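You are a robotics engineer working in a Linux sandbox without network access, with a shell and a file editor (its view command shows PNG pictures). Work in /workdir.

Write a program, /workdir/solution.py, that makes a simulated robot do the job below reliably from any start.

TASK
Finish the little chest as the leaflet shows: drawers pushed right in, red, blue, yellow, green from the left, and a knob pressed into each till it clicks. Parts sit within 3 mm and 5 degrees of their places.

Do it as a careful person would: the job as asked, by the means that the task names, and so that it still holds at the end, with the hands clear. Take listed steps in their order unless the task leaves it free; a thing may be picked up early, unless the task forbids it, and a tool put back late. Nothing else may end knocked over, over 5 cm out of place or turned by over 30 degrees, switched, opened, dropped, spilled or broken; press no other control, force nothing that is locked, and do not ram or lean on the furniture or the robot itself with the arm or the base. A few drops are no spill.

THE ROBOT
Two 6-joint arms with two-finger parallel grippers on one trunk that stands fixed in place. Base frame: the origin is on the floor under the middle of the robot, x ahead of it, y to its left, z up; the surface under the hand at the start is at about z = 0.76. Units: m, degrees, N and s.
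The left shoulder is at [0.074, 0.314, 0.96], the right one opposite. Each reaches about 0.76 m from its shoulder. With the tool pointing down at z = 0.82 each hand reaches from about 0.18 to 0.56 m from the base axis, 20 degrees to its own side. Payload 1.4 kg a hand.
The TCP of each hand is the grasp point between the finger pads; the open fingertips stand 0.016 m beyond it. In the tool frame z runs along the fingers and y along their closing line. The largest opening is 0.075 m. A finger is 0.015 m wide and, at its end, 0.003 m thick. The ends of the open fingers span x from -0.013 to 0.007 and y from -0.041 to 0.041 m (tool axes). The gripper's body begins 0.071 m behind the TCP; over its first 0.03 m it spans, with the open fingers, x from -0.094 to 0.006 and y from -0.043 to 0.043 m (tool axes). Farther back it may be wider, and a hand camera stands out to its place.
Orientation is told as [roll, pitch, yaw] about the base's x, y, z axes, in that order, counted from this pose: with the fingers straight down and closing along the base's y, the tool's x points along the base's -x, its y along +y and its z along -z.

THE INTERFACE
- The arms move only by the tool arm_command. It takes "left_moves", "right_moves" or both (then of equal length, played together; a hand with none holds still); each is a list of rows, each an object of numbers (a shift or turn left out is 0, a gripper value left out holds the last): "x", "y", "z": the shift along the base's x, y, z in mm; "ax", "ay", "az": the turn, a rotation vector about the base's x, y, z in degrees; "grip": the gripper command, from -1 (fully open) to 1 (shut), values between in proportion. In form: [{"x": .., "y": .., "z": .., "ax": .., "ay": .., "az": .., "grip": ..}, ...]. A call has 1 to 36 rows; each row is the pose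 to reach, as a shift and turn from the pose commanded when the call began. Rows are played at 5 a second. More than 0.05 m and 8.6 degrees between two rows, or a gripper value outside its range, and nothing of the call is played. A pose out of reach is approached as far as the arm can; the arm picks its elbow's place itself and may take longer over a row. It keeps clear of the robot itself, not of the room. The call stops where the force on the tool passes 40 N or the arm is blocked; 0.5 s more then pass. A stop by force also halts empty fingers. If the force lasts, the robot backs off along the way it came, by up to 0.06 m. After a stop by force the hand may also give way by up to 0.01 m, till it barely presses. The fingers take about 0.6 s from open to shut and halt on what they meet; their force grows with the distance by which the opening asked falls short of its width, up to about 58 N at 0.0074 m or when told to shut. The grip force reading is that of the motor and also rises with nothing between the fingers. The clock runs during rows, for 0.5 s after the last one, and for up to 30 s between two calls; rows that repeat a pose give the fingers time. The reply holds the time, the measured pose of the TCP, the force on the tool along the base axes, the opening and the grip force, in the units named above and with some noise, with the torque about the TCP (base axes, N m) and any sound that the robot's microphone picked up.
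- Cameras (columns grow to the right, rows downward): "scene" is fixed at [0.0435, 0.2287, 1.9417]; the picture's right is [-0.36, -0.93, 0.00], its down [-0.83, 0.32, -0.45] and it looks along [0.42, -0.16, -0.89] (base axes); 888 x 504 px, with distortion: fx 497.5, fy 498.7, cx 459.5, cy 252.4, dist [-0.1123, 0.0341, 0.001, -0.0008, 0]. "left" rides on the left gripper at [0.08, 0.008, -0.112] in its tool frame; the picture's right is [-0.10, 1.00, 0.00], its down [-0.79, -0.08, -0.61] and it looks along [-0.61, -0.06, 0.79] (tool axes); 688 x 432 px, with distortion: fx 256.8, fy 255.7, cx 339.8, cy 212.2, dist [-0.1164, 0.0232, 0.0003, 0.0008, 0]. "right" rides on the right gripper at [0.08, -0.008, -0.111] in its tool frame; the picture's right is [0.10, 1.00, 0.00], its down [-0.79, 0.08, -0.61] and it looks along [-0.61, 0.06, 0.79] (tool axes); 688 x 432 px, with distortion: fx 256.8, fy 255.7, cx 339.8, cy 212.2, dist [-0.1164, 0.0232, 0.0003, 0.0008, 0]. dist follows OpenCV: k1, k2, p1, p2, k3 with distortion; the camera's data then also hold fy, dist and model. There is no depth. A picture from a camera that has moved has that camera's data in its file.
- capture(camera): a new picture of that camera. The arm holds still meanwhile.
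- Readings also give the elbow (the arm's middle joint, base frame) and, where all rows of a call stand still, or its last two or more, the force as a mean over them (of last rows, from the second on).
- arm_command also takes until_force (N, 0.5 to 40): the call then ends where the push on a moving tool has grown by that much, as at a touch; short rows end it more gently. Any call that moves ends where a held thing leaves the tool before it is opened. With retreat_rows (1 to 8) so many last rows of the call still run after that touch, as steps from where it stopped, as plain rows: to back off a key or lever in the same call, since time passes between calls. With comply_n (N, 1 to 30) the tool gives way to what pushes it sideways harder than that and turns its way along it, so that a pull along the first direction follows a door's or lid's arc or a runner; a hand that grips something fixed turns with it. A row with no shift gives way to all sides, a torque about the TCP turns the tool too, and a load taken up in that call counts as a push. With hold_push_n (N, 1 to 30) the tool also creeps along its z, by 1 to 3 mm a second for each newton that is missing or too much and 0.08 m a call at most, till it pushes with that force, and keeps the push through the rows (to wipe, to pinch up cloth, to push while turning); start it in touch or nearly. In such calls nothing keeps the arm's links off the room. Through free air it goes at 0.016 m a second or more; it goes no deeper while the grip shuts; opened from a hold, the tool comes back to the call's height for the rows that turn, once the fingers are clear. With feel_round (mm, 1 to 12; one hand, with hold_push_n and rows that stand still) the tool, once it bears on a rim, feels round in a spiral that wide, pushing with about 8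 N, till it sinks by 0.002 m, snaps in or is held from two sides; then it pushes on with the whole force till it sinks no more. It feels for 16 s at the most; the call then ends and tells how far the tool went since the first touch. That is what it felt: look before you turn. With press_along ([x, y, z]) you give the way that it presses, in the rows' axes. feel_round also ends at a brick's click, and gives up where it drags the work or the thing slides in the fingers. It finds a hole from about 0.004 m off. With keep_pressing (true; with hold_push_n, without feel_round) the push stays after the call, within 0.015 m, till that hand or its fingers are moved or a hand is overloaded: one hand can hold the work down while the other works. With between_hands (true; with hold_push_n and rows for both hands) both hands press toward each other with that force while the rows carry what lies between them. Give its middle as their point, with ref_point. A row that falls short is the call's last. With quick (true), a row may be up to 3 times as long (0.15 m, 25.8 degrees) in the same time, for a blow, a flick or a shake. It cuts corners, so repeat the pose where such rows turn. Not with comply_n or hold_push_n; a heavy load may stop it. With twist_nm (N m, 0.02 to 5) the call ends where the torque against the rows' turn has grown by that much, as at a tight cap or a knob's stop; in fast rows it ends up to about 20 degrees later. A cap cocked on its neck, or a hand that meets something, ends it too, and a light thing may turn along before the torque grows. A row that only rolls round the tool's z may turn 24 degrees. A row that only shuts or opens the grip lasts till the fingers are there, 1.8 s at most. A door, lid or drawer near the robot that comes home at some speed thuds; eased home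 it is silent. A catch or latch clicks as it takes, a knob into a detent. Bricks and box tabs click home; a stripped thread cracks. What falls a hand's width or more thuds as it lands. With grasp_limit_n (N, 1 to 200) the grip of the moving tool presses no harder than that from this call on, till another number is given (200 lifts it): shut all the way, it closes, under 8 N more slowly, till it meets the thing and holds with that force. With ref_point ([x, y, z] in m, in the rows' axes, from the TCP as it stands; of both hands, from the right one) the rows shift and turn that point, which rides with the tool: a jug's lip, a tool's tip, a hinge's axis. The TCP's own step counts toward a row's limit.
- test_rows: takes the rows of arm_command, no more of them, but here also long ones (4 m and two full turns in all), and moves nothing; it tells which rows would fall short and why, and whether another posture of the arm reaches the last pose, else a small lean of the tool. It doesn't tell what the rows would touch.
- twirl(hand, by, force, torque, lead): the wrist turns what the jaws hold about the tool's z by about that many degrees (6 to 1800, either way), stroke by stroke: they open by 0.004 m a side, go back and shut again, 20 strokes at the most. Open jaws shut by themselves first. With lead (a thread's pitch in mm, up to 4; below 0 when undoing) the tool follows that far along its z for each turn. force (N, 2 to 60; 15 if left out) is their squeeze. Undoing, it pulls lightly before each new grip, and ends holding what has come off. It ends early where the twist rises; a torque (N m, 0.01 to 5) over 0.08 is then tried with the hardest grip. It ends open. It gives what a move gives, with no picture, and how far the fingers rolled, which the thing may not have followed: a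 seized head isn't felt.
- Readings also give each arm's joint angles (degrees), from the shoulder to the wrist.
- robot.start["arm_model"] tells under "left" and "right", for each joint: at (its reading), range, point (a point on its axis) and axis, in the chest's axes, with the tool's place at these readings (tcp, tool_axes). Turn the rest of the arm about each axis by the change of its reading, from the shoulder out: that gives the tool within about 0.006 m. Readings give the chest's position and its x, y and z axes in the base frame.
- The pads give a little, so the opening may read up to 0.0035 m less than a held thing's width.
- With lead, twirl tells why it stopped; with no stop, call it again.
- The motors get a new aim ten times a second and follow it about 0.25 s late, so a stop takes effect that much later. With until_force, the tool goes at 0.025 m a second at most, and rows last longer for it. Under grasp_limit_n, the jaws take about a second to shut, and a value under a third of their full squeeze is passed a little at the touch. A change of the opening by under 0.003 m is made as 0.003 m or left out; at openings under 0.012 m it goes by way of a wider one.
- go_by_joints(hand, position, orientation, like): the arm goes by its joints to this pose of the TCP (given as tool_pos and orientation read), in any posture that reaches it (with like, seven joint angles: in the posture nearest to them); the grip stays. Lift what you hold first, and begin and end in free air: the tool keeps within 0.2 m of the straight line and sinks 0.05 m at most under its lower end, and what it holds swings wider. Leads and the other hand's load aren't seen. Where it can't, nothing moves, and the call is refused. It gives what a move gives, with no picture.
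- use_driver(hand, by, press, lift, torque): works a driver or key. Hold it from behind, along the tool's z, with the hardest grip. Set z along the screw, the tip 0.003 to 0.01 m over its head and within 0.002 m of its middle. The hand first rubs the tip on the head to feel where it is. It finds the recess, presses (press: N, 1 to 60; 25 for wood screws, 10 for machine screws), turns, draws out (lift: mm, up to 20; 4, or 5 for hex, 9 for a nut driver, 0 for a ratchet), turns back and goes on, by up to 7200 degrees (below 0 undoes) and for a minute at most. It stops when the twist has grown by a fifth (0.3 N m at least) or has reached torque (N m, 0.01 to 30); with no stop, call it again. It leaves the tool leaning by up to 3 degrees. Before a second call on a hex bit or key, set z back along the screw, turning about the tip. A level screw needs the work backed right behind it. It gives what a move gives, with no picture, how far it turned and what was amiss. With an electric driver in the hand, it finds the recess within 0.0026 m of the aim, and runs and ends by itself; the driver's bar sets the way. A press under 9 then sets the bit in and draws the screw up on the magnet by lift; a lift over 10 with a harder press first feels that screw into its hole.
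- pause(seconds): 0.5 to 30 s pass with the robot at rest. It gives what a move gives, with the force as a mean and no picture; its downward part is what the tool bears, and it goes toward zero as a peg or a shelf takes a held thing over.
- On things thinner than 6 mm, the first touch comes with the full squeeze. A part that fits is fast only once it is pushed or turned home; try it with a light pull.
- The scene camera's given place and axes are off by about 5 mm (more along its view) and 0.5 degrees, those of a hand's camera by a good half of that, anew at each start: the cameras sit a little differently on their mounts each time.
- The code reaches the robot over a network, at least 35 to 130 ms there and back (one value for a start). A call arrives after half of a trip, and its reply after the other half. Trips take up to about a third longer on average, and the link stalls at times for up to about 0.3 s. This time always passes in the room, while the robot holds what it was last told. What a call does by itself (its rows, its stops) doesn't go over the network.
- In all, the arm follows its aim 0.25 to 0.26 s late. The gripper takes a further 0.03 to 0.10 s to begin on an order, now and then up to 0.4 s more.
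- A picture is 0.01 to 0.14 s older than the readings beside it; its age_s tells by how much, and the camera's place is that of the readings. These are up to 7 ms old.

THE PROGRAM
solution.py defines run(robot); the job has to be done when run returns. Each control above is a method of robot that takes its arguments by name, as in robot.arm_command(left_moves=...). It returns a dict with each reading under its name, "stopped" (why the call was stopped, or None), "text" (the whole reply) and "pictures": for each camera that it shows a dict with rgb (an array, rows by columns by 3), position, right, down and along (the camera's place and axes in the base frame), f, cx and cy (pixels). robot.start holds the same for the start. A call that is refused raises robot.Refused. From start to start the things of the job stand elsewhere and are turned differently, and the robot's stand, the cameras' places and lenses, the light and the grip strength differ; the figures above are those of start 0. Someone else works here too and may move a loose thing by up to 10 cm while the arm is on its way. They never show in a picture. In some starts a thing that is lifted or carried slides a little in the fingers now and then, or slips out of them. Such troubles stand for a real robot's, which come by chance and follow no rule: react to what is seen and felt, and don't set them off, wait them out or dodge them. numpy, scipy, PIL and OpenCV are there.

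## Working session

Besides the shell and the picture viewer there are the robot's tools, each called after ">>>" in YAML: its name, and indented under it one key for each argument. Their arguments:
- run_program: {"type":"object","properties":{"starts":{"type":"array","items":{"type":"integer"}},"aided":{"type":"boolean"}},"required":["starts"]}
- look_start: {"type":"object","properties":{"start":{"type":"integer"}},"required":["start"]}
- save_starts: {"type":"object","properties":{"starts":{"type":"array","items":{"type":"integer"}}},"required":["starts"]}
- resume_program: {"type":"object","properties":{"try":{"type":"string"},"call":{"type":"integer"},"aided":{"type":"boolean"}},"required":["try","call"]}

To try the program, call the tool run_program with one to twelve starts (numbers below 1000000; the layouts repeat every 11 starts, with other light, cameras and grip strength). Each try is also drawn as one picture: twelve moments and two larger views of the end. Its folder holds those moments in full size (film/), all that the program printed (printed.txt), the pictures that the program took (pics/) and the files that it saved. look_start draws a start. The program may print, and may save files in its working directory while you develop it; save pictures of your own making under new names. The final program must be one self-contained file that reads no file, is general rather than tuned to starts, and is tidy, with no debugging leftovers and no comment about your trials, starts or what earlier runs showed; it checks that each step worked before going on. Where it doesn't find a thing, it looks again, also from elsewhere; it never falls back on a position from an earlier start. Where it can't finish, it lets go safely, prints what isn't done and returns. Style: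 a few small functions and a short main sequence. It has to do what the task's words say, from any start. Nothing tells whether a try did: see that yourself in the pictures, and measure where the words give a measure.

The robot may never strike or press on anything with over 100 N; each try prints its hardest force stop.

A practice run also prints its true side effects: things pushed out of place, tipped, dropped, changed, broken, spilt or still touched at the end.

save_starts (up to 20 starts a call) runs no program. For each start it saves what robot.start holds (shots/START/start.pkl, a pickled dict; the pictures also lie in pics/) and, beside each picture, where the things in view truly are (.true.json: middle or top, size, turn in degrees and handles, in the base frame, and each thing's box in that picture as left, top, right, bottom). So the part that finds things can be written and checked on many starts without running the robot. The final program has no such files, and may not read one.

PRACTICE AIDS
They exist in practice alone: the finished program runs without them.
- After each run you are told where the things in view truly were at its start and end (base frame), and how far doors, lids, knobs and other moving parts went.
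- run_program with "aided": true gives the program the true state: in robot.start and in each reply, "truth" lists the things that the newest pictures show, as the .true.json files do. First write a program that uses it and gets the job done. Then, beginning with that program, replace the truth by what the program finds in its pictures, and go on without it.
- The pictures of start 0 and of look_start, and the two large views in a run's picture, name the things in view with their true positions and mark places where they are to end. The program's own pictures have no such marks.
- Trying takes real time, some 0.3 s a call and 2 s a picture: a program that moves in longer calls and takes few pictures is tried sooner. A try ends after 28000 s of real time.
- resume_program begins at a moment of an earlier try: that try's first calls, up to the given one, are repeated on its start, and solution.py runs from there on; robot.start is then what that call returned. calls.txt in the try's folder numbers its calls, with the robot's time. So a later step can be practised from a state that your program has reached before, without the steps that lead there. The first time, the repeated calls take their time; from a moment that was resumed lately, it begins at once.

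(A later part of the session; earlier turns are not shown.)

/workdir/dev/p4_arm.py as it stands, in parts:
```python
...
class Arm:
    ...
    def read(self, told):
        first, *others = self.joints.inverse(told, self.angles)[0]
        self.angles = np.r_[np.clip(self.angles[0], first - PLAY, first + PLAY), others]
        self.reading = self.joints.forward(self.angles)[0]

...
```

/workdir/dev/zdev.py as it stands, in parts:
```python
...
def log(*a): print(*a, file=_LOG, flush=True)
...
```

>>> run_program:
  starts: [20,27,13]

```text
start 20: the program ran to its end; ended at 400 s after 178 calls; force stops 0; side effects: none; picture: runs/029_start20/film.png
truly, at the start (base frame, m): red drawer middle [0.418, -0.22, 0.821], turned -90.0 degrees; blue drawer middle [0.418, -0.305, 0.821], turned -90.0 degrees; yellow drawer middle [0.418, 0.18, 0.821], turned -90.0 degrees; green drawer middle [0.418, 0.265, 0.821], turned -90.0 degrees; drawer knob middle [0.518, 0.255, 0.832], turned -90.0 degrees; drawer knob middle [0.518, 0.19, 0.832], turned -90.0 degrees; drawer knob middle [0.518, -0.23, 0.832], turned -90.0 degrees; drawer knob middle [0.518, -0.295, 0.832], turned -90.0 degrees; mixing cup middle [0.582, 0.358, 0.795], turned -90.0 degrees; paint cup middle [0.57, 0.45, 0.79], turned -90.0 degrees; drying box door middle [0.651, -0.226, 0.887], turned to 0.0 degrees (shut 0.0, open 110.0); drying box knob middle [0.644, -0.404, 0.84], turned to -35.0 degrees (shut -35.0, open 35.0); chest work board middle [0.455, -0.02, 0.805], turned -90.0 degrees; small chest middle [0.495, -0.02, 0.834], turned -90.0 degrees; bead bowl middle [0.7, 0.34, 0.783], turned -90.0 degrees; glue bowl middle [0.57, 0.565, 0.78], turned -90.0 degrees
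truly, at the end (base frame, m): red drawer middle [0.493, 0.072, 0.839], turned -90.0 degrees; blue drawer middle [0.493, 0.01, 0.839], turned -90.0 degrees; yellow drawer middle [0.493, -0.05, 0.839], turned -90.0 degrees; green drawer middle [0.493, -0.112, 0.839], turned -90.0 degrees; drawer knob middle [0.518, 0.254, 0.832], turned -85.0 degrees; drawer knob middle [0.518, 0.189, 0.832], turned -85.0 degrees; drawer knob middle [0.518, -0.231, 0.832], turned -85.0 degrees; drawer knob middle [0.518, -0.296, 0.832], turned -85.0 degrees; chest work board middle [0.455, -0.02, 0.805], turned -90.0 degrees; small chest middle [0.496, -0.02, 0.834], turned -90.0 degrees; paint cup middle [0.57, 0.45, 0.79], turned -90.0 degrees; mixing cup middle [0.582, 0.358, 0.795], turned -90.0 degrees; drying box door middle [0.651, -0.226, 0.887], turned to 0.0 degrees (shut 0.0, open 110.0); glue bowl middle [0.57, 0.565, 0.78], turned -90.0 degrees; 34 mm flat brush middle [0.328, 0.752, 0.774], turned -155.0 degrees; bead jar lid middle [0.72, 0.46, 0.847], turned -90.0 degrees
truly, parts that move: drying box door turns from 0 (shut) to 110 (open) degrees: 0 at the start, 0 to 0 on the way, 0 at the end; drying box knob turns from -35 (shut) to 35 (open) degrees: -35 at the start, -35 to -35 on the way, -35 at the end
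Trouble: the load has slipped out of the fingers
Trouble: the load has slipped out of the fingers
Trouble: the load has slipped out of the fingers
Trouble: the load has slipped out of the fingers
['red knob', 'blue knob', 'yellow knob', 'green knob']

start 27: the program ran to its end; ended at 389 s after 175 calls; force stops 0; side effects: none; picture: runs/029_start27/film.png
truly, at the start (base frame, m): red drawer middle [0.468, -0.32, 0.821], turned -90.0 degrees; blue drawer middle [0.468, -0.405, 0.821], turned -90.0 degrees; yellow drawer middle [0.468, 0.08, 0.821], turned -90.0 degrees; green drawer middle [0.468, 0.165, 0.821], turned -90.0 degrees; drawer knob middle [0.568, 0.155, 0.832], turned -90.0 degrees; drawer knob middle [0.568, 0.09, 0.832], turned -90.0 degrees; drawer knob middle [0.568, -0.33, 0.832], turned -90.0 degrees; drawer knob middle [0.568, -0.395, 0.832], turned -90.0 degrees; paint cup middle [0.62, 0.35, 0.79], turned -90.0 degrees; mixing cup middle [0.632, 0.258, 0.795], turned -90.0 degrees; glue bowl middle [0.62, 0.465, 0.78], turned -90.0 degrees; drying box plug middle [0.62, -0.698, 0.92], turned -180.0 degrees; 34 mm flat brush middle [0.378, 0.652, 0.774], turned -155.0 degrees; bead bowl middle [0.75, 0.24, 0.783], turned -90.0 degrees; bead jar lid middle [0.77, 0.36, 0.847], turned -90.0 degrees; bead jar middle [0.77, 0.36, 0.805], turned -90.0 degrees
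truly, at the end (base frame, m): red drawer middle [0.543, -0.028, 0.839], turned -90.0 degrees; blue drawer middle [0.543, -0.089, 0.839], turned -90.0 degrees; yellow drawer middle [0.543, -0.151, 0.839], turned -90.0 degrees; green drawer middle [0.543, -0.212, 0.839], turned -90.0 degrees; drawer knob middle [0.568, 0.154, 0.832], turned -85.0 degrees; drawer knob middle [0.568, 0.089, 0.832], turned -85.0 degrees; drawer knob middle [0.568, -0.331, 0.832], turned -85.0 degrees; drawer knob middle [0.568, -0.396, 0.832], turned -85.0 degrees; chest work board middle [0.505, -0.12, 0.805], turned -90.0 degrees; small chest middle [0.546, -0.12, 0.834], turned -90.0 degrees; paint cup middle [0.62, 0.35, 0.79], turned -90.0 degrees; mixing cup middle [0.632, 0.258, 0.795], turned -90.0 degrees; drying box door middle [0.701, -0.326, 0.887], turned to 0.0 degrees (shut 0.0, open 110.0); glue bowl middle [0.62, 0.465, 0.78], turned -90.0 degrees; bead jar lid middle [0.77, 0.36, 0.847], turned -90.0 degrees; 34 mm flat brush middle [0.378, 0.652, 0.774], turned -155.0 degrees
truly, parts that move: drying box knob turns from -35 (shut) to 35 (open) degrees: -35 at the start, -35 to -35 on the way, -35 at the end; drying box door turns from 0 (shut) to 110 (open) degrees: 0 at the start, 0 to 0 on the way, 0 at the end
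Trouble: the load has slipped out of the fingers
Trouble: the load has slipped out of the fingers
Trouble: the load has slipped out of the fingers
Trouble: the load has slipped out of the fingers
['red knob', 'blue knob', 'yellow knob', 'green knob']

start 13: the program ran to its end; ended at 462 s after 197 calls; force stops 0; side effects: none; picture: runs/029_start13/film.png
truly, at the start (base frame, m): red drawer middle [0.418, -0.12, 0.821], turned -90.0 degrees; blue drawer middle [0.418, -0.205, 0.821], turned -90.0 degrees; yellow drawer middle [0.418, 0.28, 0.821], turned -90.0 degrees; green drawer middle [0.418, 0.365, 0.821], turned -90.0 degrees; drawer knob middle [0.518, 0.355, 0.832], turned -90.0 degrees; drawer knob middle [0.518, 0.29, 0.832], turned -90.0 degrees; drawer knob middle [0.518, -0.13, 0.832], turned -90.0 degrees; drawer knob middle [0.518, -0.195, 0.832], turned -90.0 degrees; drying box knob middle [0.644, -0.304, 0.84], turned to -35.0 degrees (shut -35.0, open 35.0); drying box plug middle [0.57, -0.498, 0.92], turned -180.0 degrees; drying box cord middle [0.622, -0.44, 0.791]; drying box door middle [0.651, -0.126, 0.887], turned to 0.0 degrees (shut 0.0, open 110.0); paint cup middle [0.57, 0.55, 0.79], turned -90.0 degrees; 34 mm flat brush middle [0.328, 0.852, 0.774], turned -155.0 degrees; glue bowl middle [0.57, 0.665, 0.78], turned -90.0 degrees; mixing cup middle [0.582, 0.458, 0.795], turned -90.0 degrees
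truly, at the end (base frame, m): red drawer middle [0.493, 0.172, 0.839], turned -90.0 degrees; blue drawer middle [0.493, 0.112, 0.839], turned -90.0 degrees; yellow drawer middle [0.493, 0.05, 0.839], turned -90.0 degrees; green drawer middle [0.493, -0.011, 0.839], turned -90.0 degrees; drawer knob middle [0.518, 0.354, 0.832], turned -85.0 degrees; drawer knob middle [0.518, 0.289, 0.832], turned -85.0 degrees; drawer knob middle [0.518, -0.131, 0.832], turned -85.0 degrees; drawer knob middle [0.518, -0.196, 0.832], turned -85.0 degrees; chest work board middle [0.455, 0.08, 0.805], turned -90.0 degrees; small chest middle [0.496, 0.08, 0.834], turned -90.0 degrees; paint cup middle [0.57, 0.55, 0.79], turned -90.0 degrees; mixing cup middle [0.582, 0.458, 0.795], turned -90.0 degrees; drying box door middle [0.651, -0.126, 0.887], turned to 0.0 degrees (shut 0.0, open 110.0); glue bowl middle [0.57, 0.665, 0.78], turned -90.0 degrees; bead jar lid middle [0.72, 0.56, 0.847], turned -90.0 degrees; 34 mm flat brush middle [0.328, 0.852, 0.774], turned -155.0 degrees
truly, parts that move: drying box knob turns from -35 (shut) to 35 (open) degrees: -35 at the start, -35 to -35 on the way, -35 at the end; drying box door turns from 0 (shut) to 110 (open) degrees: 0 at the start, 0 to 0 on the way, 0 at the end
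Trouble: the load has slipped out of the fingers
Trouble: the load has slipped out of the fingers
Trouble: the blue drawer is not where it was
Trouble: the load has slipped out of the fingers
Trouble: the load has slipped out of the fingers
['red knob', 'blue knob', 'yellow knob', 'green knob']
```

```bash
cd /workdir/dev; python - <<'E'
import glob,re,numpy as np
X=[];Q=[];H=[];A=[]
for R in sorted(glob.glob('/workdir/runs/02[389]*')):
    L=open(R+'/log.txt').read().split('\n')
    for k,l in enumerate(L):
        if '= fit_bay' in l and '= fit_head' in L[k+1]:
            n=re.findall(r'-?\d+\.?\d*',l); Q.append(float(n[0])); X.append(float(n[1])); H.append(float(re.findall(r'-?\d+\.?\d*',L[k+1])[0]))
        if l.startswith('> draw_knob'):
            A.append(float(re.findall(r'-?\d+\.?\d*',next(x for x in L[k:] if '= fit_head' in x))[0]))
print(len(X),'x',np.percentile(X,[0,1,5,50,95,100]),'q',np.percentile(Q,[0,1,5,50]))
H=np.array(H); print('absent max',H[H<0.55].max(),'present min',np.sort(H[H>=0.55])[:5],'holder',np.sort(A)[:5])
E
grep -h "leant\|touch[^i]\|out of reach\|heard" /workdir/runs/02[389]*/log.txt | sed 's/.*F\[[^]]*\]//; s/{[^}]*}//' | cut -c1-90 | sort | uniq -c | sort -rn | head; for r in /workdir/runs/028*; do grep -o 'view[0-9]* [lr] q[0-9.]*' $r/log.txt | awk '{print substr($3,2)}' | sort -n | head -1; done | xargs; cat p[1-9]_*.py | awk 'length>110' | wc -l
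```

```text
120 x [0.4 0.5 0.6 1.5 2.1 3. ] q [0.39  0.459 0.57  0.68 ]
absent max 0.19 present min [0.67 0.7  0.79 0.79 0.79] holder [0.54 0.55 0.59 0.6  0.62]
     36    heard: snap
0.54 0.61 0.57 0.68 0.70 0.63 0.74 0.63
7
```

```bash
cd /workdir/dev; cat mk.sh; wc -l p*.py; cat p1_base.py p2_shapes.py p3_view.py
```

```text
#!/bin/bash
cd /workdir/dev
if [ "$1" = final ]; then cat p[1-9]_*.py > ../solution.py; else cat p[1-9]_*.py $@ zdev.py > ../solution.py; fi
python -m py_compile ../solution.py && rm -rf ../__pycache__; wc -l ../solution.py
   78 p1_base.py
  136 p2_shapes.py
  171 p3_view.py
  192 p4_arm.py
   90 p5_find.py
  435 p6_task.py
   12 pl.py
 1114 total
"""Finish the bead chest: four drawers into their bays, then a knob into each.

Lengths are in mm and angles in degrees; poses are 4 x 4 matrices. Unless told
otherwise they are in the chest's frame: its origin lies on the work board under
the middle of the chest's front, x points into the chest, y to the left, z up.
"""
from collections import namedtuple
from contextlib import suppress
from functools import cached_property, partial
from itertools import product
from operator import itemgetter

import cv2
import numpy as np
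from numpy.linalg import inv, norm
from scipy.spatial.transform import Rotation


class Trouble(Exception):
    """A step could not be done."""


class Lost(Trouble):
    """The chest is not seen where it was."""


# ------------------------------------------------------------------ geometry

def pose(at=(0, 0, 0), turn=(0, 0, 0)):
    """The pose at a place, turned by a rotation vector."""
    T = np.eye(4)
    T[:3, :3] = Rotation.from_rotvec(turn, degrees=True).as_matrix()
    T[:3, 3] = at
    return T


def turn_of(T):
    return Rotation.from_matrix(T[:3, :3]).as_rotvec(degrees=True)


def yaw_of(T):
    return np.degrees(np.arctan2(T[1, 0], T[0, 0]))


def level(T):
    return pose(T[:3, 3], (0, 0, yaw_of(T)))


def aimed(at, towards):
    """The pose at a place whose x axis points at another place."""
    x, y, z = np.subtract(towards, at)
    return pose(at, np.degrees([0, np.arctan2(-z, x), np.arctan2(y, x)]))


def apply(T, points):
    return np.asarray(points, float) @ T[:3, :3].T + T[:3, 3]


def gap(A, B):
    """The shift and turn (six numbers, outer axes) that lead from pose A to B."""
    return np.r_[B[:3, 3] - A[:3, 3], turn_of(B @ inv(A))]


def moved(T, by):
    """Pose T after a shift and turn as gap gives them."""
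    by = np.r_[by, 0, 0, 0][:6]
    return pose(T[:3, 3] + by[:3], by[3:]) @ pose(turn=turn_of(T))


def changed(points, pivot, changes):
    """Points after each of many shifts and turns that are told in the frame pivot."""
    turns = Rotation.from_rotvec(changes[:, 3:], degrees=True).as_matrix()
    return apply(pivot, apply(inv(pivot), points) @ turns.transpose(0, 2, 1) + changes[:, None, :3])


def tool(at, tilt, yaw=0):
    """A tool pose whose fingers lean forward by tilt from straight down."""
    return pose(at, (0, 0, yaw)) @ pose(turn=(0, 180 - tilt, 0))


# -------------------------------------------------------------------- shapes

COLOURS = ("red", "blue", "yellow", "green")
BAY_Y = dict(zip(COLOURS, (91.8, 30.6, -30.6, -91.8)))
BAY_Z = 39.3                  # height of a drawer's knob hole when it is in its bay
HOLDER_Y = dict(zip(COLOURS, (210, 275, -275, -210)))
BOARD_HEIGHT = 800.0          # of the board's top, in the base frame
TABLE_Z = -40.0

# Boxes, as their spans along x, y and z.
BOARD = (-93.9, 81.6), (-330, 330), (-10.8, 0)
CHEST = (0, 72.6), (-125.4, 125.4), (12.2, 66.9)
HOLDERS = [((42, 76), (y - 16, y + 16), (0, 44)) for y in HOLDER_Y.values()]


class Shape:
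    """A thing's edges, cut into short pieces, and the boxes that it fills."""

    def __init__(self, lines, boxes=(), piece=8, solid=None):
        self.solid = solid
        cuts = [(a, b, max(1, round(norm(b - a) / piece))) for a, b in np.array(lines, float)]
        self.points = np.array([a + (b - a) * (i + 0.5) / n for a, b, n in cuts for i in range(n)])
        self.halves = np.array([(b - a) * 0.4 / n for a, b, n in cuts for _ in range(n)])
        self.boxes = np.array(boxes, float).reshape(-1, 3, 2) + (0.3, -0.3)

    def seen_from(self, eye):
        """The middles and half lengths of the pieces that no box hides."""
        rays = (self.points - eye)[:, None, :, None] + 1e-9
        crossings = (self.boxes - eye[:, None]) / rays
        enters, leaves = crossings.min(3).max(2), crossings.max(3).min(2)
        free = ~((enters < leaves) & (enters < 1) & (leaves > 0)).any(1)
        return self.points[free], self.halves[free]


class Turned:
    """A thing of convex parts that are turned about its x axis; its only edge is its outline."""

    def __init__(self, *profiles):
        angles = np.radians(np.arange(0, 360, 5))
        self.parts = [np.array([(x, r * np.cos(a), r * np.sin(a)) for x, r in profile for a in angles])
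                      for profile in profiles]
        self.solid = np.concatenate(self.parts)

    def seen_from(self, eye):
        along = -eye / norm(eye)
        angles = np.radians(np.arange(0, 360, 10))
        outward = np.c_[np.cos(angles), np.sin(angles)] @ np.linalg.svd(along[None])[2][1:]

        def reach(points):
            return outward @ (points - eye).T / ((points - eye) @ along)

        rims = np.concatenate([part[reach(part).argmax(1)] for part in self.parts])
        free = np.all([(reach(rims).T > reach(part).max(1) - 1e-9).any(1) for part in self.parts], 0)
        return rims[free], np.tile(0.6 * np.cross(outward, along), (len(self.parts), 1))[free]


def loop(*corners):
    return list(zip(corners, corners[1:] + corners[:1]))


def frame(x, ys, zs):
    """The edges of an upright rectangle that faces the robot, the one at zs[0] last."""
    return loop((x, ys[0], zs[0]), (x, ys[0], zs[1]), (x, ys[1], zs[1]), (x, ys[1], zs[0]))


def lid(xs, ys, z):
    """The edges of a level rectangle."""
    return loop((xs[0], ys[0], z), (xs[1], ys[0], z), (xs[1], ys[1], z), (xs[0], ys[1], z))


def corners(*spans):
    return np.array(list(product(*spans)), float)


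def filled(solid):
    """Points throughout a convex solid that is given by its corners."""
    return np.concatenate([solid * a + end * (1 - a) for end in solid[:8] for a in (0.25, 0.5, 1)])


def jig_shape():
    """The chest on its work board, with the plates that hold the knobs."""
    deep, wide, high = CHEST
    lines = lid(deep, wide, high[1]) + frame(0, wide, high[::-1])[:3]
    lines += lid(*BOARD[:2], -0.2) + [[(BOARD[0][0], y, BOARD[2][0]) for y in BOARD[1]]]
    boxes = [CHEST, ((73, 80), wide, (0, 50))]
    for y in BAY_Y.values():
        lines += frame(0, (y - 27.55, y + 27.55), (18.7, 61.6))
    for side in (1, -1):
        lines += frame(0, (side * 105.5, side * 125.4), (12.2, 0))[:3]
    for y in HOLDER_Y.values():
        plate = (y - 16, y + 16)
        lines += frame(65.2, plate, (0, 43.6))[:3] + frame(75.2, plate, (0, 43.6))[:3]
        boxes += [((65.2, 75.2), plate, (0, 43.6)), ((44, 60), (y - 11, y + 11), (20, 43))]
    return Shape(lines, boxes)


def drawer_shape():
    """A drawer; the mouth of its knob hole is the origin."""
    hole = [(0, 3.35 * np.cos(a), 3.35 * np.sin(a)) for a in np.arange(12) * np.pi / 6]
    lines = frame(0, (-27, 27), (-21, 21)) + loop(*hole) + lid((8, 62), (-23.9, 23.9), 21)
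    lines += [((0, y, z), (62, y, z)) for y in (-27, 27) for z in (-21, 21)]
    boxes = [((0, 8), (-27, 27), (-21, 21)), ((0, 62), (-27, 27), (-21, -18)),
             ((0, 62), (23.9, 27), (-21, 21)), ((0, 62), (-27, -23.9), (-21, 21))]
    return Shape(lines, boxes, 6, corners((0, 66), (-27, 27), (-21, 21)))


def fingers_shape():
    """The outline of the open fingers, in the tool's frame."""
    lines = np.array([((7, 41, 13), (7, 45.25, -11)), ((7, 47, -15), (7, 58.3, -42)),
                      ((4, 37.7, 16), (-8, 38.2, 16)), ((-13, 38.7, 13), (-50, 42.3, -17)),
                      ((7, 38.6, 16.2), (7, 39.9, 16.2))])
    return Shape(np.r_[lines, lines * (1, -1, 1)], piece=5)


def gripper_solids(opening):
    """Convex solids that enclose the gripper, in the tool's frame."""
    finger = np.array([(7, 0, 16), (-13, 0, 16), (7, 4, 16), (-13, 4, 16), (7, 0, -56),
                       (7, 28, -56), (-70, 0, -40), (-70, 28, -56)]) + (0, opening / 2, 0)
    return [finger, finger * (1, -1, 1), corners((7, -90), (-60, 60), (-56, -75)),
            corners((7, -90), (-45, 45), (-70, -130))]


def keeps_off(T, boxes):
    """Whether the half open gripper and its camera keep off some boxes when the tool has pose T."""
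    solids = gripper_solids(40) + [corners((55, 110), (-30, 30), (-150, -90))]
    points = apply(T, np.concatenate([filled(solid) for solid in solids]))
    return not any(((points > low) & (points < high)).all(1).any() for low, high in np.swapaxes(boxes, 1, 2))


JIG, DRAWER, FINGERS = jig_shape(), drawer_shape(), fingers_shape()
FRONT = Shape(frame(0, (-27, 27), (-21, 21)), piece=6, solid=corners((0,), (-27, 27), (-21, 21)))
HEAD_PROFILE = [(-7.2, 5.5), (-6.4, 7.6), (-5, 9.2), (-3, 10), (4, 10), (6, 9), (7.2, 7)]
HEAD, KNOB = Turned(HEAD_PROFILE), Turned(HEAD_PROFILE, [(7, 4.4), (14.6, 5.4)], [(14, 3), (22, 3), (23, 2)])
KNOB_LIES = pose(turn=(0, 22, 0)), pose()      # a loose knob rests on its peg, or on its head alone


# -------------------------------------------------------------------- seeing

def camera_pose(picture):
    """Where the robot says that a picture was taken from, in the base frame."""
    axes = np.column_stack([picture[axis] for axis in ("right", "down", "along")])
    return pose(np.array(picture["position"]) * 1000, turn_of(axes))


class View:
    """A picture taken from the pose eye, in which known shapes can be located."""

    def __init__(self, picture, eye, grey=(128, 128, 128)):
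        self.eye, self.rgb = eye, np.ascontiguousarray(picture["rgb"])
        self.tint = np.float32(grey / np.mean(grey))
        self.focal = np.array([picture["f"], picture["fy"]])
        self.centre = np.array([picture["cx"], picture["cy"]])
        self.distortion = np.array(picture["dist"], float)
        self.smooth = cv2.GaussianBlur(np.log(self.rgb.astype(np.float32) + 30), (0, 0), 0.7)
        self.size = np.array(self.rgb.shape[1::-1])
        self.hidden = np.zeros(self.rgb.shape[:2], bool)

    @cached_property
    def hsv(self):
        image = cv2.GaussianBlur(self.rgb, (0, 0), 0.7) / self.tint / 255
        return cv2.cvtColor(image, cv2.COLOR_RGB2HSV).transpose(2, 0, 1)

    @cached_property
    def standing_out(self):
        """How far each pixel differs in hue from its surroundings or is brighter, as no shadow is."""
        change = self.smooth - np.log(cv2.medianBlur(self.rgb, 61) + np.float32(30))
        brighter = change.mean(2)
        amount = 5 * norm(change - brighter[..., None], axis=2) + 2 * np.maximum(brighter, 0)
        return np.minimum(amount, 0.7) * ~self.hidden

    def project(self, points):
        """The pixels at which points appear."""
        points = apply(inv(self.eye), points)
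        x, y = np.moveaxis(points[..., :2] / np.maximum(points[..., 2:], 1), -1, 0)
        k1, k2, p1, p2, k3 = self.distortion
        r2 = np.minimum(x * x + y * y, 9)
        gain = 1 + r2 * (k1 + r2 * (k2 + r2 * k3)) + 2 * (p1 * y + p2 * x)
        return np.stack([x * gain + p2 * r2, y * gain + p1 * r2], -1) * self.focal + self.centre

    def on_level(self, pixels, z):
        """The points at height z that appear at these pixels."""
        flat = (np.array(pixels, float).reshape(-1, 1, 2) - self.centre) / self.focal
        flat = cv2.undistortPointsIter(flat, np.eye(3), self.distortion, None, None, (3, 50, 1e-9))
        rays = np.c_[flat[:, 0], np.ones(len(flat))] @ self.eye[:3, :3].T
        return self.eye[:3, 3] + rays * (z - self.eye[2, 3]) / np.minimum(rays[:, 2:], -1e-3)

    def outline(self, solid, grow=0):
        """The pixels that a convex solid covers."""
        points = filled(solid)
        points = points[apply(inv(self.eye), points)[:, 2] > 10]
        mask = np.zeros(self.hidden.shape, np.uint8)
        if len(points):
            cv2.fillConvexPoly(mask, cv2.convexHull(self.project(points).round().astype(np.int32)), 1)
        return cv2.dilate(mask, np.ones((2 * grow + 1,) * 2, np.uint8)) > 0

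    def pieces(self, shape, T, hidden):
        """The pieces of a shape's edges that can be seen when it has pose T."""
        points, halves = shape.seen_from((inv(T) @ self.eye)[:3, 3])
        pixels = self.project(apply(T, points)).round().astype(int)
        inside = ((pixels > 5) & (pixels < self.size - 6)).all(1)
        inside &= apply(inv(self.eye) @ T, points)[:, 2] > 20
        inside[inside] = ~hidden[pixels[inside, 1], pixels[inside, 0]]
        return points[inside], halves[inside]

    def nearest_edges(self, points, halves, reach, within):
        """For each piece, the picture's edge within reach pixels: place, normal and weight."""
        middles = self.project(points)
        along = (self.project(points + halves) - self.project(points - halves)) / 2
        normals = along[:, ::-1] * (-1, 1) / (norm(along, axis=1, keepdims=True) + 1e-9)
        steps = np.arange(-reach - 1, reach + 1.1, 0.5)
        grid = (middles[:, None, None] + along[:, None, None] * np.linspace(-1, 1, 5)[:, None, None]
                + normals[:, None, None] * steps[:, None]).astype(np.float32)
        strips = cv2.remap(self.smooth, grid.reshape(len(points), -1, 2), None, cv2.INTER_CUBIC,
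                           borderMode=cv2.BORDER_REPLICATE).reshape(len(points), 5, -1, 3).mean(1)
        rise = norm(strips[:, 2:] - strips[:, :-2], axis=2)
        left, here, right, steps = rise[:, :-2], rise[:, 1:-1], rise[:, 2:], steps[2:-2]
        merit = ((here >= left) & (here > right)) * np.sqrt(here) * np.exp(-(steps / reach) ** 2 * 1.4)
        u, v = np.moveaxis(np.clip(grid[:, 2, 2:-2].round().astype(int), 0, self.size - 1), -1, 0)
        merit *= within[v, u]
        best = np.arange(len(points)), merit.argmax(1)
        left, here, right = left[best], here[best], right[best]
        offsets = steps[best[1]] + (left - right) / np.minimum(left - 2 * here + right, -1e-9) / 4
        weights = np.clip((here - 0.025) / 0.08, 0, 1) * (merit[best] > 0)
        return middles + normals * (offsets * (weights > 0))[:, None], normals, weights

    @cached_property
    def edge_maps(self):
        """For four blurs, coarse to fine, how strong the edges of eight directions are."""
        image = cv2.GaussianBlur(self.smooth, (0, 0), 0.8)
        dx, dy = (cv2.Sobel(image, cv2.CV_32F, *order) / 8 for order in ((1, 0), (0, 1)))
        xx, xy, yy = (dx * dx).sum(2), (dx * dy).sum(2), (dy * dy).sum(2)
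        maps = np.sqrt(np.abs([xx * c * c + 2 * xy * c * s + yy * s * s for c, s in
                               [(np.cos(a), np.sin(a)) for a in np.arange(8) * np.pi / 8]]))
        maps = np.maximum(maps - np.roll(maps, 4, 0), 0).astype(np.float32)
        maps /= maps + 0.05
        return [np.stack([cv2.GaussianBlur(m, (0, 0), blur) - 0.7 * cv2.blur(m, (wide, wide))
                          for m in maps]) for blur, wide in ((5, 61), (3, 41), (2, 31), (1.2, 25))]

    def search(self, shape, guess, pivot, spread, within):
        """A few distinct changes of the guessed pose, about pivot, that put it on edges."""
        random = np.random.default_rng(0)
        points, halves = self.pieces(shape, guess, np.zeros_like(self.hidden))
        if not len(points):
            return []
        chosen = random.permutation(len(points))[:160]
        points, halves = apply(guess, points[chosen]), halves[chosen] @ guess[:3, :3].T
        along = self.project(points + halves) - self.project(points - halves)
        direction = np.round(np.arctan2(along[:, 0], -along[:, 1]) / np.pi * 8).astype(int) % 8
        changes = random.normal(size=(3000, 6)) * spread
        for maps, scatter in zip(self.edge_maps, (0, 0.3, 0.15, 0.08)):
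            if scatter:
                changes = changes[:100].repeat(20, 0) + random.normal(size=(2000, 6)) * spread * scatter
            pixels = self.project(changed(points, pivot, changes)).round().astype(int)
            u, v = np.moveaxis(np.clip(pixels, 0, self.size - 1), -1, 0)
            changes = changes[np.argsort(-(maps[direction, v, u] * within[v, u]).mean(1))]
        distinct = []
        for change in changes[:200]:
            if all(norm((change - other) / spread) > 0.6 for other in distinct):
                distinct.append(change)
        return distinct[:4]

    def fit(self, shape, guess, pivot, spread, within, change):
        """Draw a shape onto the nearest edges; gives the share that lies on them, and its pose."""
        for reach in (5, 3, 2, 2):
            T = pivot @ pose(change[:3], change[3:]) @ inv(pivot) @ guess
            points, halves = self.pieces(shape, T, self.hidden)
            if len(points) < 8:
                return 0, T
            edges, normals, weights = self.nearest_edges(apply(T, points), halves @ T[:3, :3].T, reach, within)
            trials = change + np.r_[np.zeros((1, 6)), np.eye(6) * 0.01]
            misses = ((self.project(changed(apply(guess, points), pivot, trials)) - edges) * normals).sum(2)
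            miss, slopes = misses[0], (misses[1:] - misses[0]) / 0.01
            for _ in range(4):
                weighted = slopes * weights / (1 + (miss / (0.3 * reach)) ** 2) ** 2
                step = np.linalg.solve(weighted @ slopes.T + np.diag(spread ** -2),
                                       weighted @ miss + change / spread ** 2)
                change, miss = change - step, miss - step @ slopes
        quality = np.mean(weights * np.exp(-miss ** 2 / 1.3)) - 0.004 * norm(change / spread) ** 2
        return quality, pivot @ pose(change[:3], change[3:]) @ inv(pivot) @ guess

    def overlap(self, solid, paint):
        """Near 1 where a paint fills a solid's outline and ends there."""
        body, near, far = (self.outline(solid, grow) & ~self.hidden for grow in (0, 2, 5))
        fill, spill = (paint[part].sum() / (part.sum() + 1) for part in (body, far & ~near))
        return min(1, fill / 0.6) * (1 - spill)

    def likeness(self, shape, T):
        """How like a small turned shape's silhouette the pixels are that stand out near it."""
        middle, silhouette = self.project(T[:3, 3]), np.zeros((61, 61), np.uint8)
        for part in shape.parts:
            pixels = (self.project(apply(T, part)) - middle + 30) * 16
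            cv2.fillConvexPoly(silhouette, cv2.convexHull(pixels.astype(np.int32)), 255, cv2.LINE_AA, 4)
        window = cv2.getRectSubPix(self.standing_out, (85, 85), tuple(middle))
        return cv2.matchTemplate(window, cv2.blur(np.float32(silhouette), (3, 3)), cv2.TM_CCOEFF_NORMED).max()

    def locate(self, shape, guess, spread, pivot, paint=None):
        """The best fit of a shape; spread tells how far it may be shifted and turned about pivot."""
        within = ~self.hidden
        if paint is not None:
            within &= cv2.dilate(paint.astype(np.uint8), np.ones((5, 5), np.uint8)) > 0
        task = shape, guess, pivot, np.array(spread, float), within
        fits = [self.fit(*task, start) for start in [np.zeros(6)] + self.search(*task)]
        if paint is not None:
            fits = [(quality * self.overlap(apply(T, shape.solid), paint), T) for quality, T in fits]
        return max(fits, key=itemgetter(0))
```

```bash
cd /workdir/dev; cat p4_arm.py p5_find.py
```

```text
# ---------------------------------------------------------------------- arms

FRICTION_LAG = np.array([0.41, 0.64, 0.47, 0.37, 0.40, 0.32])   # by how much each joint trails
PLAY = 0.15                   # between the first joint and the motor that is read


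def row(shift, opening=None):
    """A row of the robot's moves, from a shift and turn and an opening of the fingers."""
    grip = {} if opening is None else {"grip": 1 - opening / 37.5}
    return dict(zip(("x", "y", "z", "ax", "ay", "az"), np.round(shift, 3).tolist()), **grip)


class Joints:
    """The kinematics of one arm, in the base frame."""

    def __init__(self, start, side):
        model = start["arm_model"][side]
        used = [i for i, axis in enumerate(model["axis"]) if norm(axis) > 0.5]
        trunk = np.array(start["chest position"]) * 1000
        self.rest = np.array(model["at"])[used]
        self.low, self.high = np.array(model["range"])[used].T
        self.points = np.array(model["point"])[used] * 1000 + trunk
        self.axes = np.array([model["axis"][i] / norm(model["axis"][i]) for i in used])
        self.tip = pose(np.array(model["tcp"]) * 1000 + trunk,
                        turn_of(np.array(model["tool_axes"]).T))

    def forward(self, angles):
        """The tool's pose, and its motion per degree of each joint."""
        turns = Rotation.from_rotvec(self.axes * (angles - self.rest)[:, None], degrees=True)
        R, shift, points, axes = np.eye(3), np.zeros(3), [], []
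        for point, axis, turn in zip(self.points, self.axes, turns.as_matrix()):
            points.append(R @ point + shift)
            axes.append(R @ axis)
            R, shift = R @ turn, shift + R @ (point - turn @ point)
        T = np.vstack([np.c_[R, shift], [0, 0, 0, 1]]) @ self.tip
        return T, np.c_[np.radians(np.cross(axes, T[:3, 3] - points)), axes].T

    def inverse(self, target, angles=None):
        """Joint angles for a pose, and by how many mm they fall short of it."""
        angles = self.rest if angles is None else angles
        weight = np.array([1, 1, 1, 4, 4, 4])
        for _ in range(40):
            T, jacobian = self.forward(angles)
            miss, J = gap(T, target) * weight, jacobian * weight[:, None]
            if norm(miss) < 0.01:
                break
            step = np.linalg.solve(J.T @ J + 0.02 * np.eye(6), J.T @ miss)
            angles = np.clip(angles + step / max(1, abs(step).max() / 15), self.low, self.high)
        return angles, norm(miss)


class Arm:
    """One arm. Its readings are off, so each look at the chest tells anew by how much."""

    def __init__(self, robot, side):
        self.robot, self.side, self.sign = robot, side, 1 if side == "left" else -1
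        self.joints = Joints(robot.start, side)
        self.angles, self.lag, self.clicked, self.stops = self.joints.rest, np.zeros(6), False, 0
        self.chest, self.offset, self.angles_seen = np.eye(4), np.zeros(6), None
        self.part = self.colour = self.held = None      # what is held, and its pose in the tool's frame
        self.note(robot.start)
        picture = robot.start["pictures"][side]
        self.grey = np.mean(picture["rgb"], (0, 1))
        self.told_mount = inv(self.reading) @ camera_pose(picture)
        quality, T = View(picture, self.told_mount).locate(FINGERS, pose(), [3] * 3 + [0.06] * 3, pose())
        self.mount = inv(T) @ self.told_mount if quality > 0.3 else self.told_mount

    @property
    def pose(self):
        return moved(inv(self.chest) @ self.reading, self.offset)

    def note(self, reply):
        turn = Rotation.from_euler("xyz", reply[self.side + "_orientation"], degrees=True)
        at = np.array(reply[self.side + "_tool_pos"]) * 1000
        self.read(pose(at, turn.as_rotvec(degrees=True)) @ tool((0, 0, 0), 0))
        self.force = reply[self.side + "_contact_force"]
        self.opening = reply[self.side + "_grip_width"] * 1000

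    def read(self, told):
        first, *others = self.joints.inverse(told, self.angles)[0]
        self.angles = np.r_[np.clip(self.angles[0], first - PLAY, first + PLAY), others]
        self.reading = self.joints.forward(self.angles)[0]

    def angles_for(self, target, near):
        return self.joints.inverse(self.chest @ moved(target, -self.offset), near)

    def ease(self, *targets):
        """How far the elbow stays bent at the worst of some poses; 0 if one is out of reach."""
        found = [self.angles_for(target, self.joints.rest) for target in targets]
        return min(angles[2] if short < 0.5 else 0 for angles, short in found)

    def reaches(self, *targets):
        """Whether the robot itself finds some poses in reach and clear of its body."""
        rows = [row(gap(self.reading, self.chest @ moved(T, -self.offset))) for T in targets]
        return "fall short" not in self.robot.test_rows(**{self.side + "_moves": rows})["text"]

    def play(self, rows):
        try:
            reply = self.robot.arm_command(**{self.side + "_moves": rows})
        except self.robot.Refused as refusal:
            raise Trouble("a move was refused: %s" % refusal) from None
        self.note(reply)
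        self.clicked |= "snap" in reply["text"]
        if reply["stopped"]:
            self.lag, self.stops = np.zeros(6), self.stops + 1
            raise Trouble("the %s arm has stopped: %s" % (self.side, reply["stopped"]))

    def grip(self, opening):
        self.play([row((), opening)] * 2)

    def follow(self, path, opening=None, touching=False):
        """Play a path of poses; each joint is led by as much as friction holds it back."""
        before = last = angles = self.angles
        aim = self.joints.forward(before + self.lag)[0]
        lead, shift, rows = np.zeros(6), np.zeros(6), []
        for target in path:
            angles = self.angles_for(target, angles)[0]
            going = abs(angles - last) > 0.06
            share = np.minimum(1, 0.65 + 0.2 * abs(angles - before))
            lead = np.where(going, FRICTION_LAG * share * np.sign(angles - last), lead)
            last = np.where(going, angles, last)
            step = gap(aim, self.joints.forward(angles + lead)[0]) - shift
            shift += step / max(1, norm(step[:3]) / 48, norm(step[3:]) / 8.2)
            rows.append(row(shift, opening))
        self.play(rows)
        self.lag = angles + lead - self.angles
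        if not touching:
            slid = (self.angles - before) * lead > 0.15 * FRICTION_LAG
            self.lag = np.where(slid, lead, np.clip(self.lag, -FRICTION_LAG, FRICTION_LAG))

    def go(self, *targets, step=22, **options):
        """Move in straight lines through some poses."""
        path = [self.pose]
        for target in targets:
            start, way = path[-1], gap(path[-1], target)
            if norm(way) < 1 and target is not targets[-1]:
                continue
            count = max(3, int(max(norm(way[:3]) / step, norm(way[3:]) / 4)) + 2)
            path += [moved(start, way * np.sin(np.pi / 2 * i / count) ** 2) for i in range(1, count + 1)]
        for stretch in np.array_split(path[1:], (len(path) + 34) // 36):
            self.follow(stretch, **options)

    def shift(self, *steps):
        """Play steps of the command itself, each a shift and turn from where it now stands."""
        axes = np.kron(np.eye(2), self.chest[:3, :3])
        self.play([row(axes @ step) for step in steps])

    def weave(self, depth):
        """Go on along x, swaying sideways. Where the way is barred the wrist bends down
        under the push, so a tip that starts high sweeps over the face till it finds its hole."""
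        steps = np.arange(1, 25)
        sway = 3 * np.sin(steps * np.pi / 3) * np.minimum(1, (24 - steps) / 5)
        self.follow([moved(self.pose, (depth * i / 24, y, 0)) for i, y in zip(steps, sway)], touching=True)

    def travel(self, *targets, opening=75):
        """Go to some poses by a way that passes over the things on the board."""
        if norm(gap(self.pose, targets[0])[:3]) > 35:
            targets = *(moved(T, (0, 0, max(0, 85 - T[2, 3]))) for T in (self.pose, targets[0])), *targets
        self.go(*targets, opening=opening)

    def park(self):
        rest = tool((-90, 450 * self.sign, 140), 20)
        if norm(gap(self.pose, rest)[:3]) > 40:
            self.travel(rest)

    def look(self, load=None):
        """Take a picture and learn from it where the tool is; load is a solid in its frame."""
        reply = self.robot.capture(camera=self.side)
        picture = reply["pictures"][self.side]
        self.clicked |= "snap" in reply["text"]
        self.read(camera_pose(picture) @ inv(self.told_mount))
        view = View(picture, self.pose @ self.mount, self.grey)
        gripper = np.any([view.outline(apply(self.pose, part), 3) for part in gripper_solids(self.opening)], 0)
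        view.hidden = gripper if load is None else gripper | view.outline(apply(self.pose, load), 4)
        way = 150 if self.angles_seen is None else min(60, norm(self.angles - self.angles_seen))
        fits = [(0.35, None)]
        for doubt in (way, 200):
            spread = [2 + 0.07 * doubt] * 3 + [0.5 + 0.02 * doubt] * 3
            fits.append(view.locate(JIG, pose(), spread, pose(self.pose[:3, 3])))
            if fits[-1][0] > 0.65:
                break
        view.quality, T = max(fits, key=itemgetter(0))
        if T is None:
            raise Lost("the %s hand has lost sight of the chest" % self.side)
        view.eye, view.hidden, self.angles_seen = inv(T) @ view.eye, gripper, self.angles
        self.offset = gap(inv(self.chest) @ self.reading, view.eye @ inv(self.mount))
        return view

    def look_from(self, target):
        self.travel(target)
        return self.look()


# ------------------------------------------------------------ finding things

# For each paint: its hue, how far that may be off, and its least saturation.
PAINTS = {"red": (2, 13, 0.42), "blue": (218, 24, 0.22), "yellow": (44, 12, 0.5), "green": (140, 28, 0.27)}


def find_chest(picture):
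    """The chest's pose in the base frame, or None."""
    view = View(picture, camera_pose(picture))
    guesses = [pose((x, y, BOARD_HEIGHT)) for x in (430, 510) for y in range(-160, 161, 80)]
    quality, T = max((view.locate(JIG, guess, (25, 25, 4, 0.5, 0.5, 5), guess) for guess in guesses),
                     key=itemgetter(0))
    return pose(T[:3, 3], (0, 0, yaw_of(T))) if quality > 0.4 else None


def bay(colour, x=0.6):
    """A drawer's pose in its bay when its front is at x."""
    return pose((x, BAY_Y[colour], BAY_Z))


def painted(view, colour):
    hue, leeway, least = PAINTS[colour]
    hues, saturation, value = view.hsv
    return (abs((hues - hue + 180) % 360 - 180) < leeway) & (saturation > least) & (value > 0.06)


def fit_drawer(view, colour, guess, spread):
    """How well a drawer of this colour fits near a guessed pose, and its pose."""
    return view.locate(DRAWER, guess, spread, guess @ pose((33, 0, 0)), painted(view, colour))


def fit_bay(view, colour):
    """How well a drawer fits in its bay, shut or part way in, and its pose."""
    shut = view.locate(FRONT, bay(colour), (5, 0.6, 0.4, 0.2, 0.2, 0.2), bay(colour), painted(view, colour))
    return max(shut, fit_drawer(view, colour, bay(colour, -35), (15, 0.7, 1, 0.5, 1.5, 0.7)), key=itemgetter(0))


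def fit_head(view, guess, spread):
    """How well a knob's head fits near a guessed pose, and its pose."""
    return view.locate(HEAD, guess, (*spread, 0.1, 0.1, 0.1), guess)


def blobs(mask, most):
    """The middles of the largest patches of a mask."""
    mask = cv2.morphologyEx(mask.astype(np.uint8), cv2.MORPH_OPEN, np.ones((3, 3), np.uint8))
    _, _, stats, middles = cv2.connectedComponentsWithStats(mask)
    return middles[1:][np.argsort(-stats[1:, cv2.CC_STAT_AREA])[:most]]


def find_drawer(view, colour):
    """The pose of a drawer, in its bay or loose, or None."""
    fits = [(0.4, None), fit_bay(view, colour)]
    for middle in blobs(painted(view, colour) & ~view.hidden, 3):
        x, y, _ = view.on_level(middle, 25)[0]
        if -150 < x < (110 if abs(y) > 135 else -10) and abs(y) < 380:
            for yaw in (0, 40, -40):
                guess = pose((x, y, 21), (0, 0, yaw)) @ pose((-33, 0, 0))
                fits.append(fit_drawer(view, colour, guess, (10, 10, 1, 0.5, 0.5, 12)))
    return max(fits, key=itemgetter(0))[1]


def over_board(point):
    return BOARD[0][0] < point[0] and abs(point[1]) < BOARD[1][1]


def fit_loose_knob(head, *views):
    """How well a knob fits that lies with its head near a place, and its pose."""
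    fits = []
    for lie in KNOB_LIES:
        guesses = [pose(head, (0, 0, yaw)) @ lie for yaw in range(-180, 180, 5)]
        guess = max(guesses, key=lambda T: sum(view.likeness(KNOB, T) for view in views))
        qualities, poses = zip(*(view.locate(KNOB, guess, (5, 5, 0.3, 0.1, 0.1, 3), pose(head)) for view in views))
        fits.append((np.mean(qualities), poses[-1]))
    return max(fits, key=itemgetter(0))


def find_loose_knobs(view, obstacles):
    """Where the heads of knobs seem to lie on the board or the table, the likeliest first."""
    view.hidden = np.any([view.hidden] + [view.outline(corners(*box), 1) for box in obstacles], 0)
    hues, saturation, _ = view.hsv
    cream, fits = (view.standing_out > 0.35) & (abs(hues - 40) < 20) & (saturation < 0.34), []
    for middle in blobs(cv2.erode(cream.astype(np.uint8), np.ones((5, 5), np.uint8)), 12):
        head = view.on_level(middle, 10)[0]
        if not over_board(head):
            head = view.on_level(middle, TABLE_Z + 10)[0]
        if -330 < head[0] < 80 and abs(head[1]) < 400 and over_board(head) == (head[2] > 0):
            fits.append(fit_loose_knob(head, view))
    return [T[:3, 3] for quality, T in sorted(fits, key=itemgetter(0), reverse=True) if quality > 0.42]
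```

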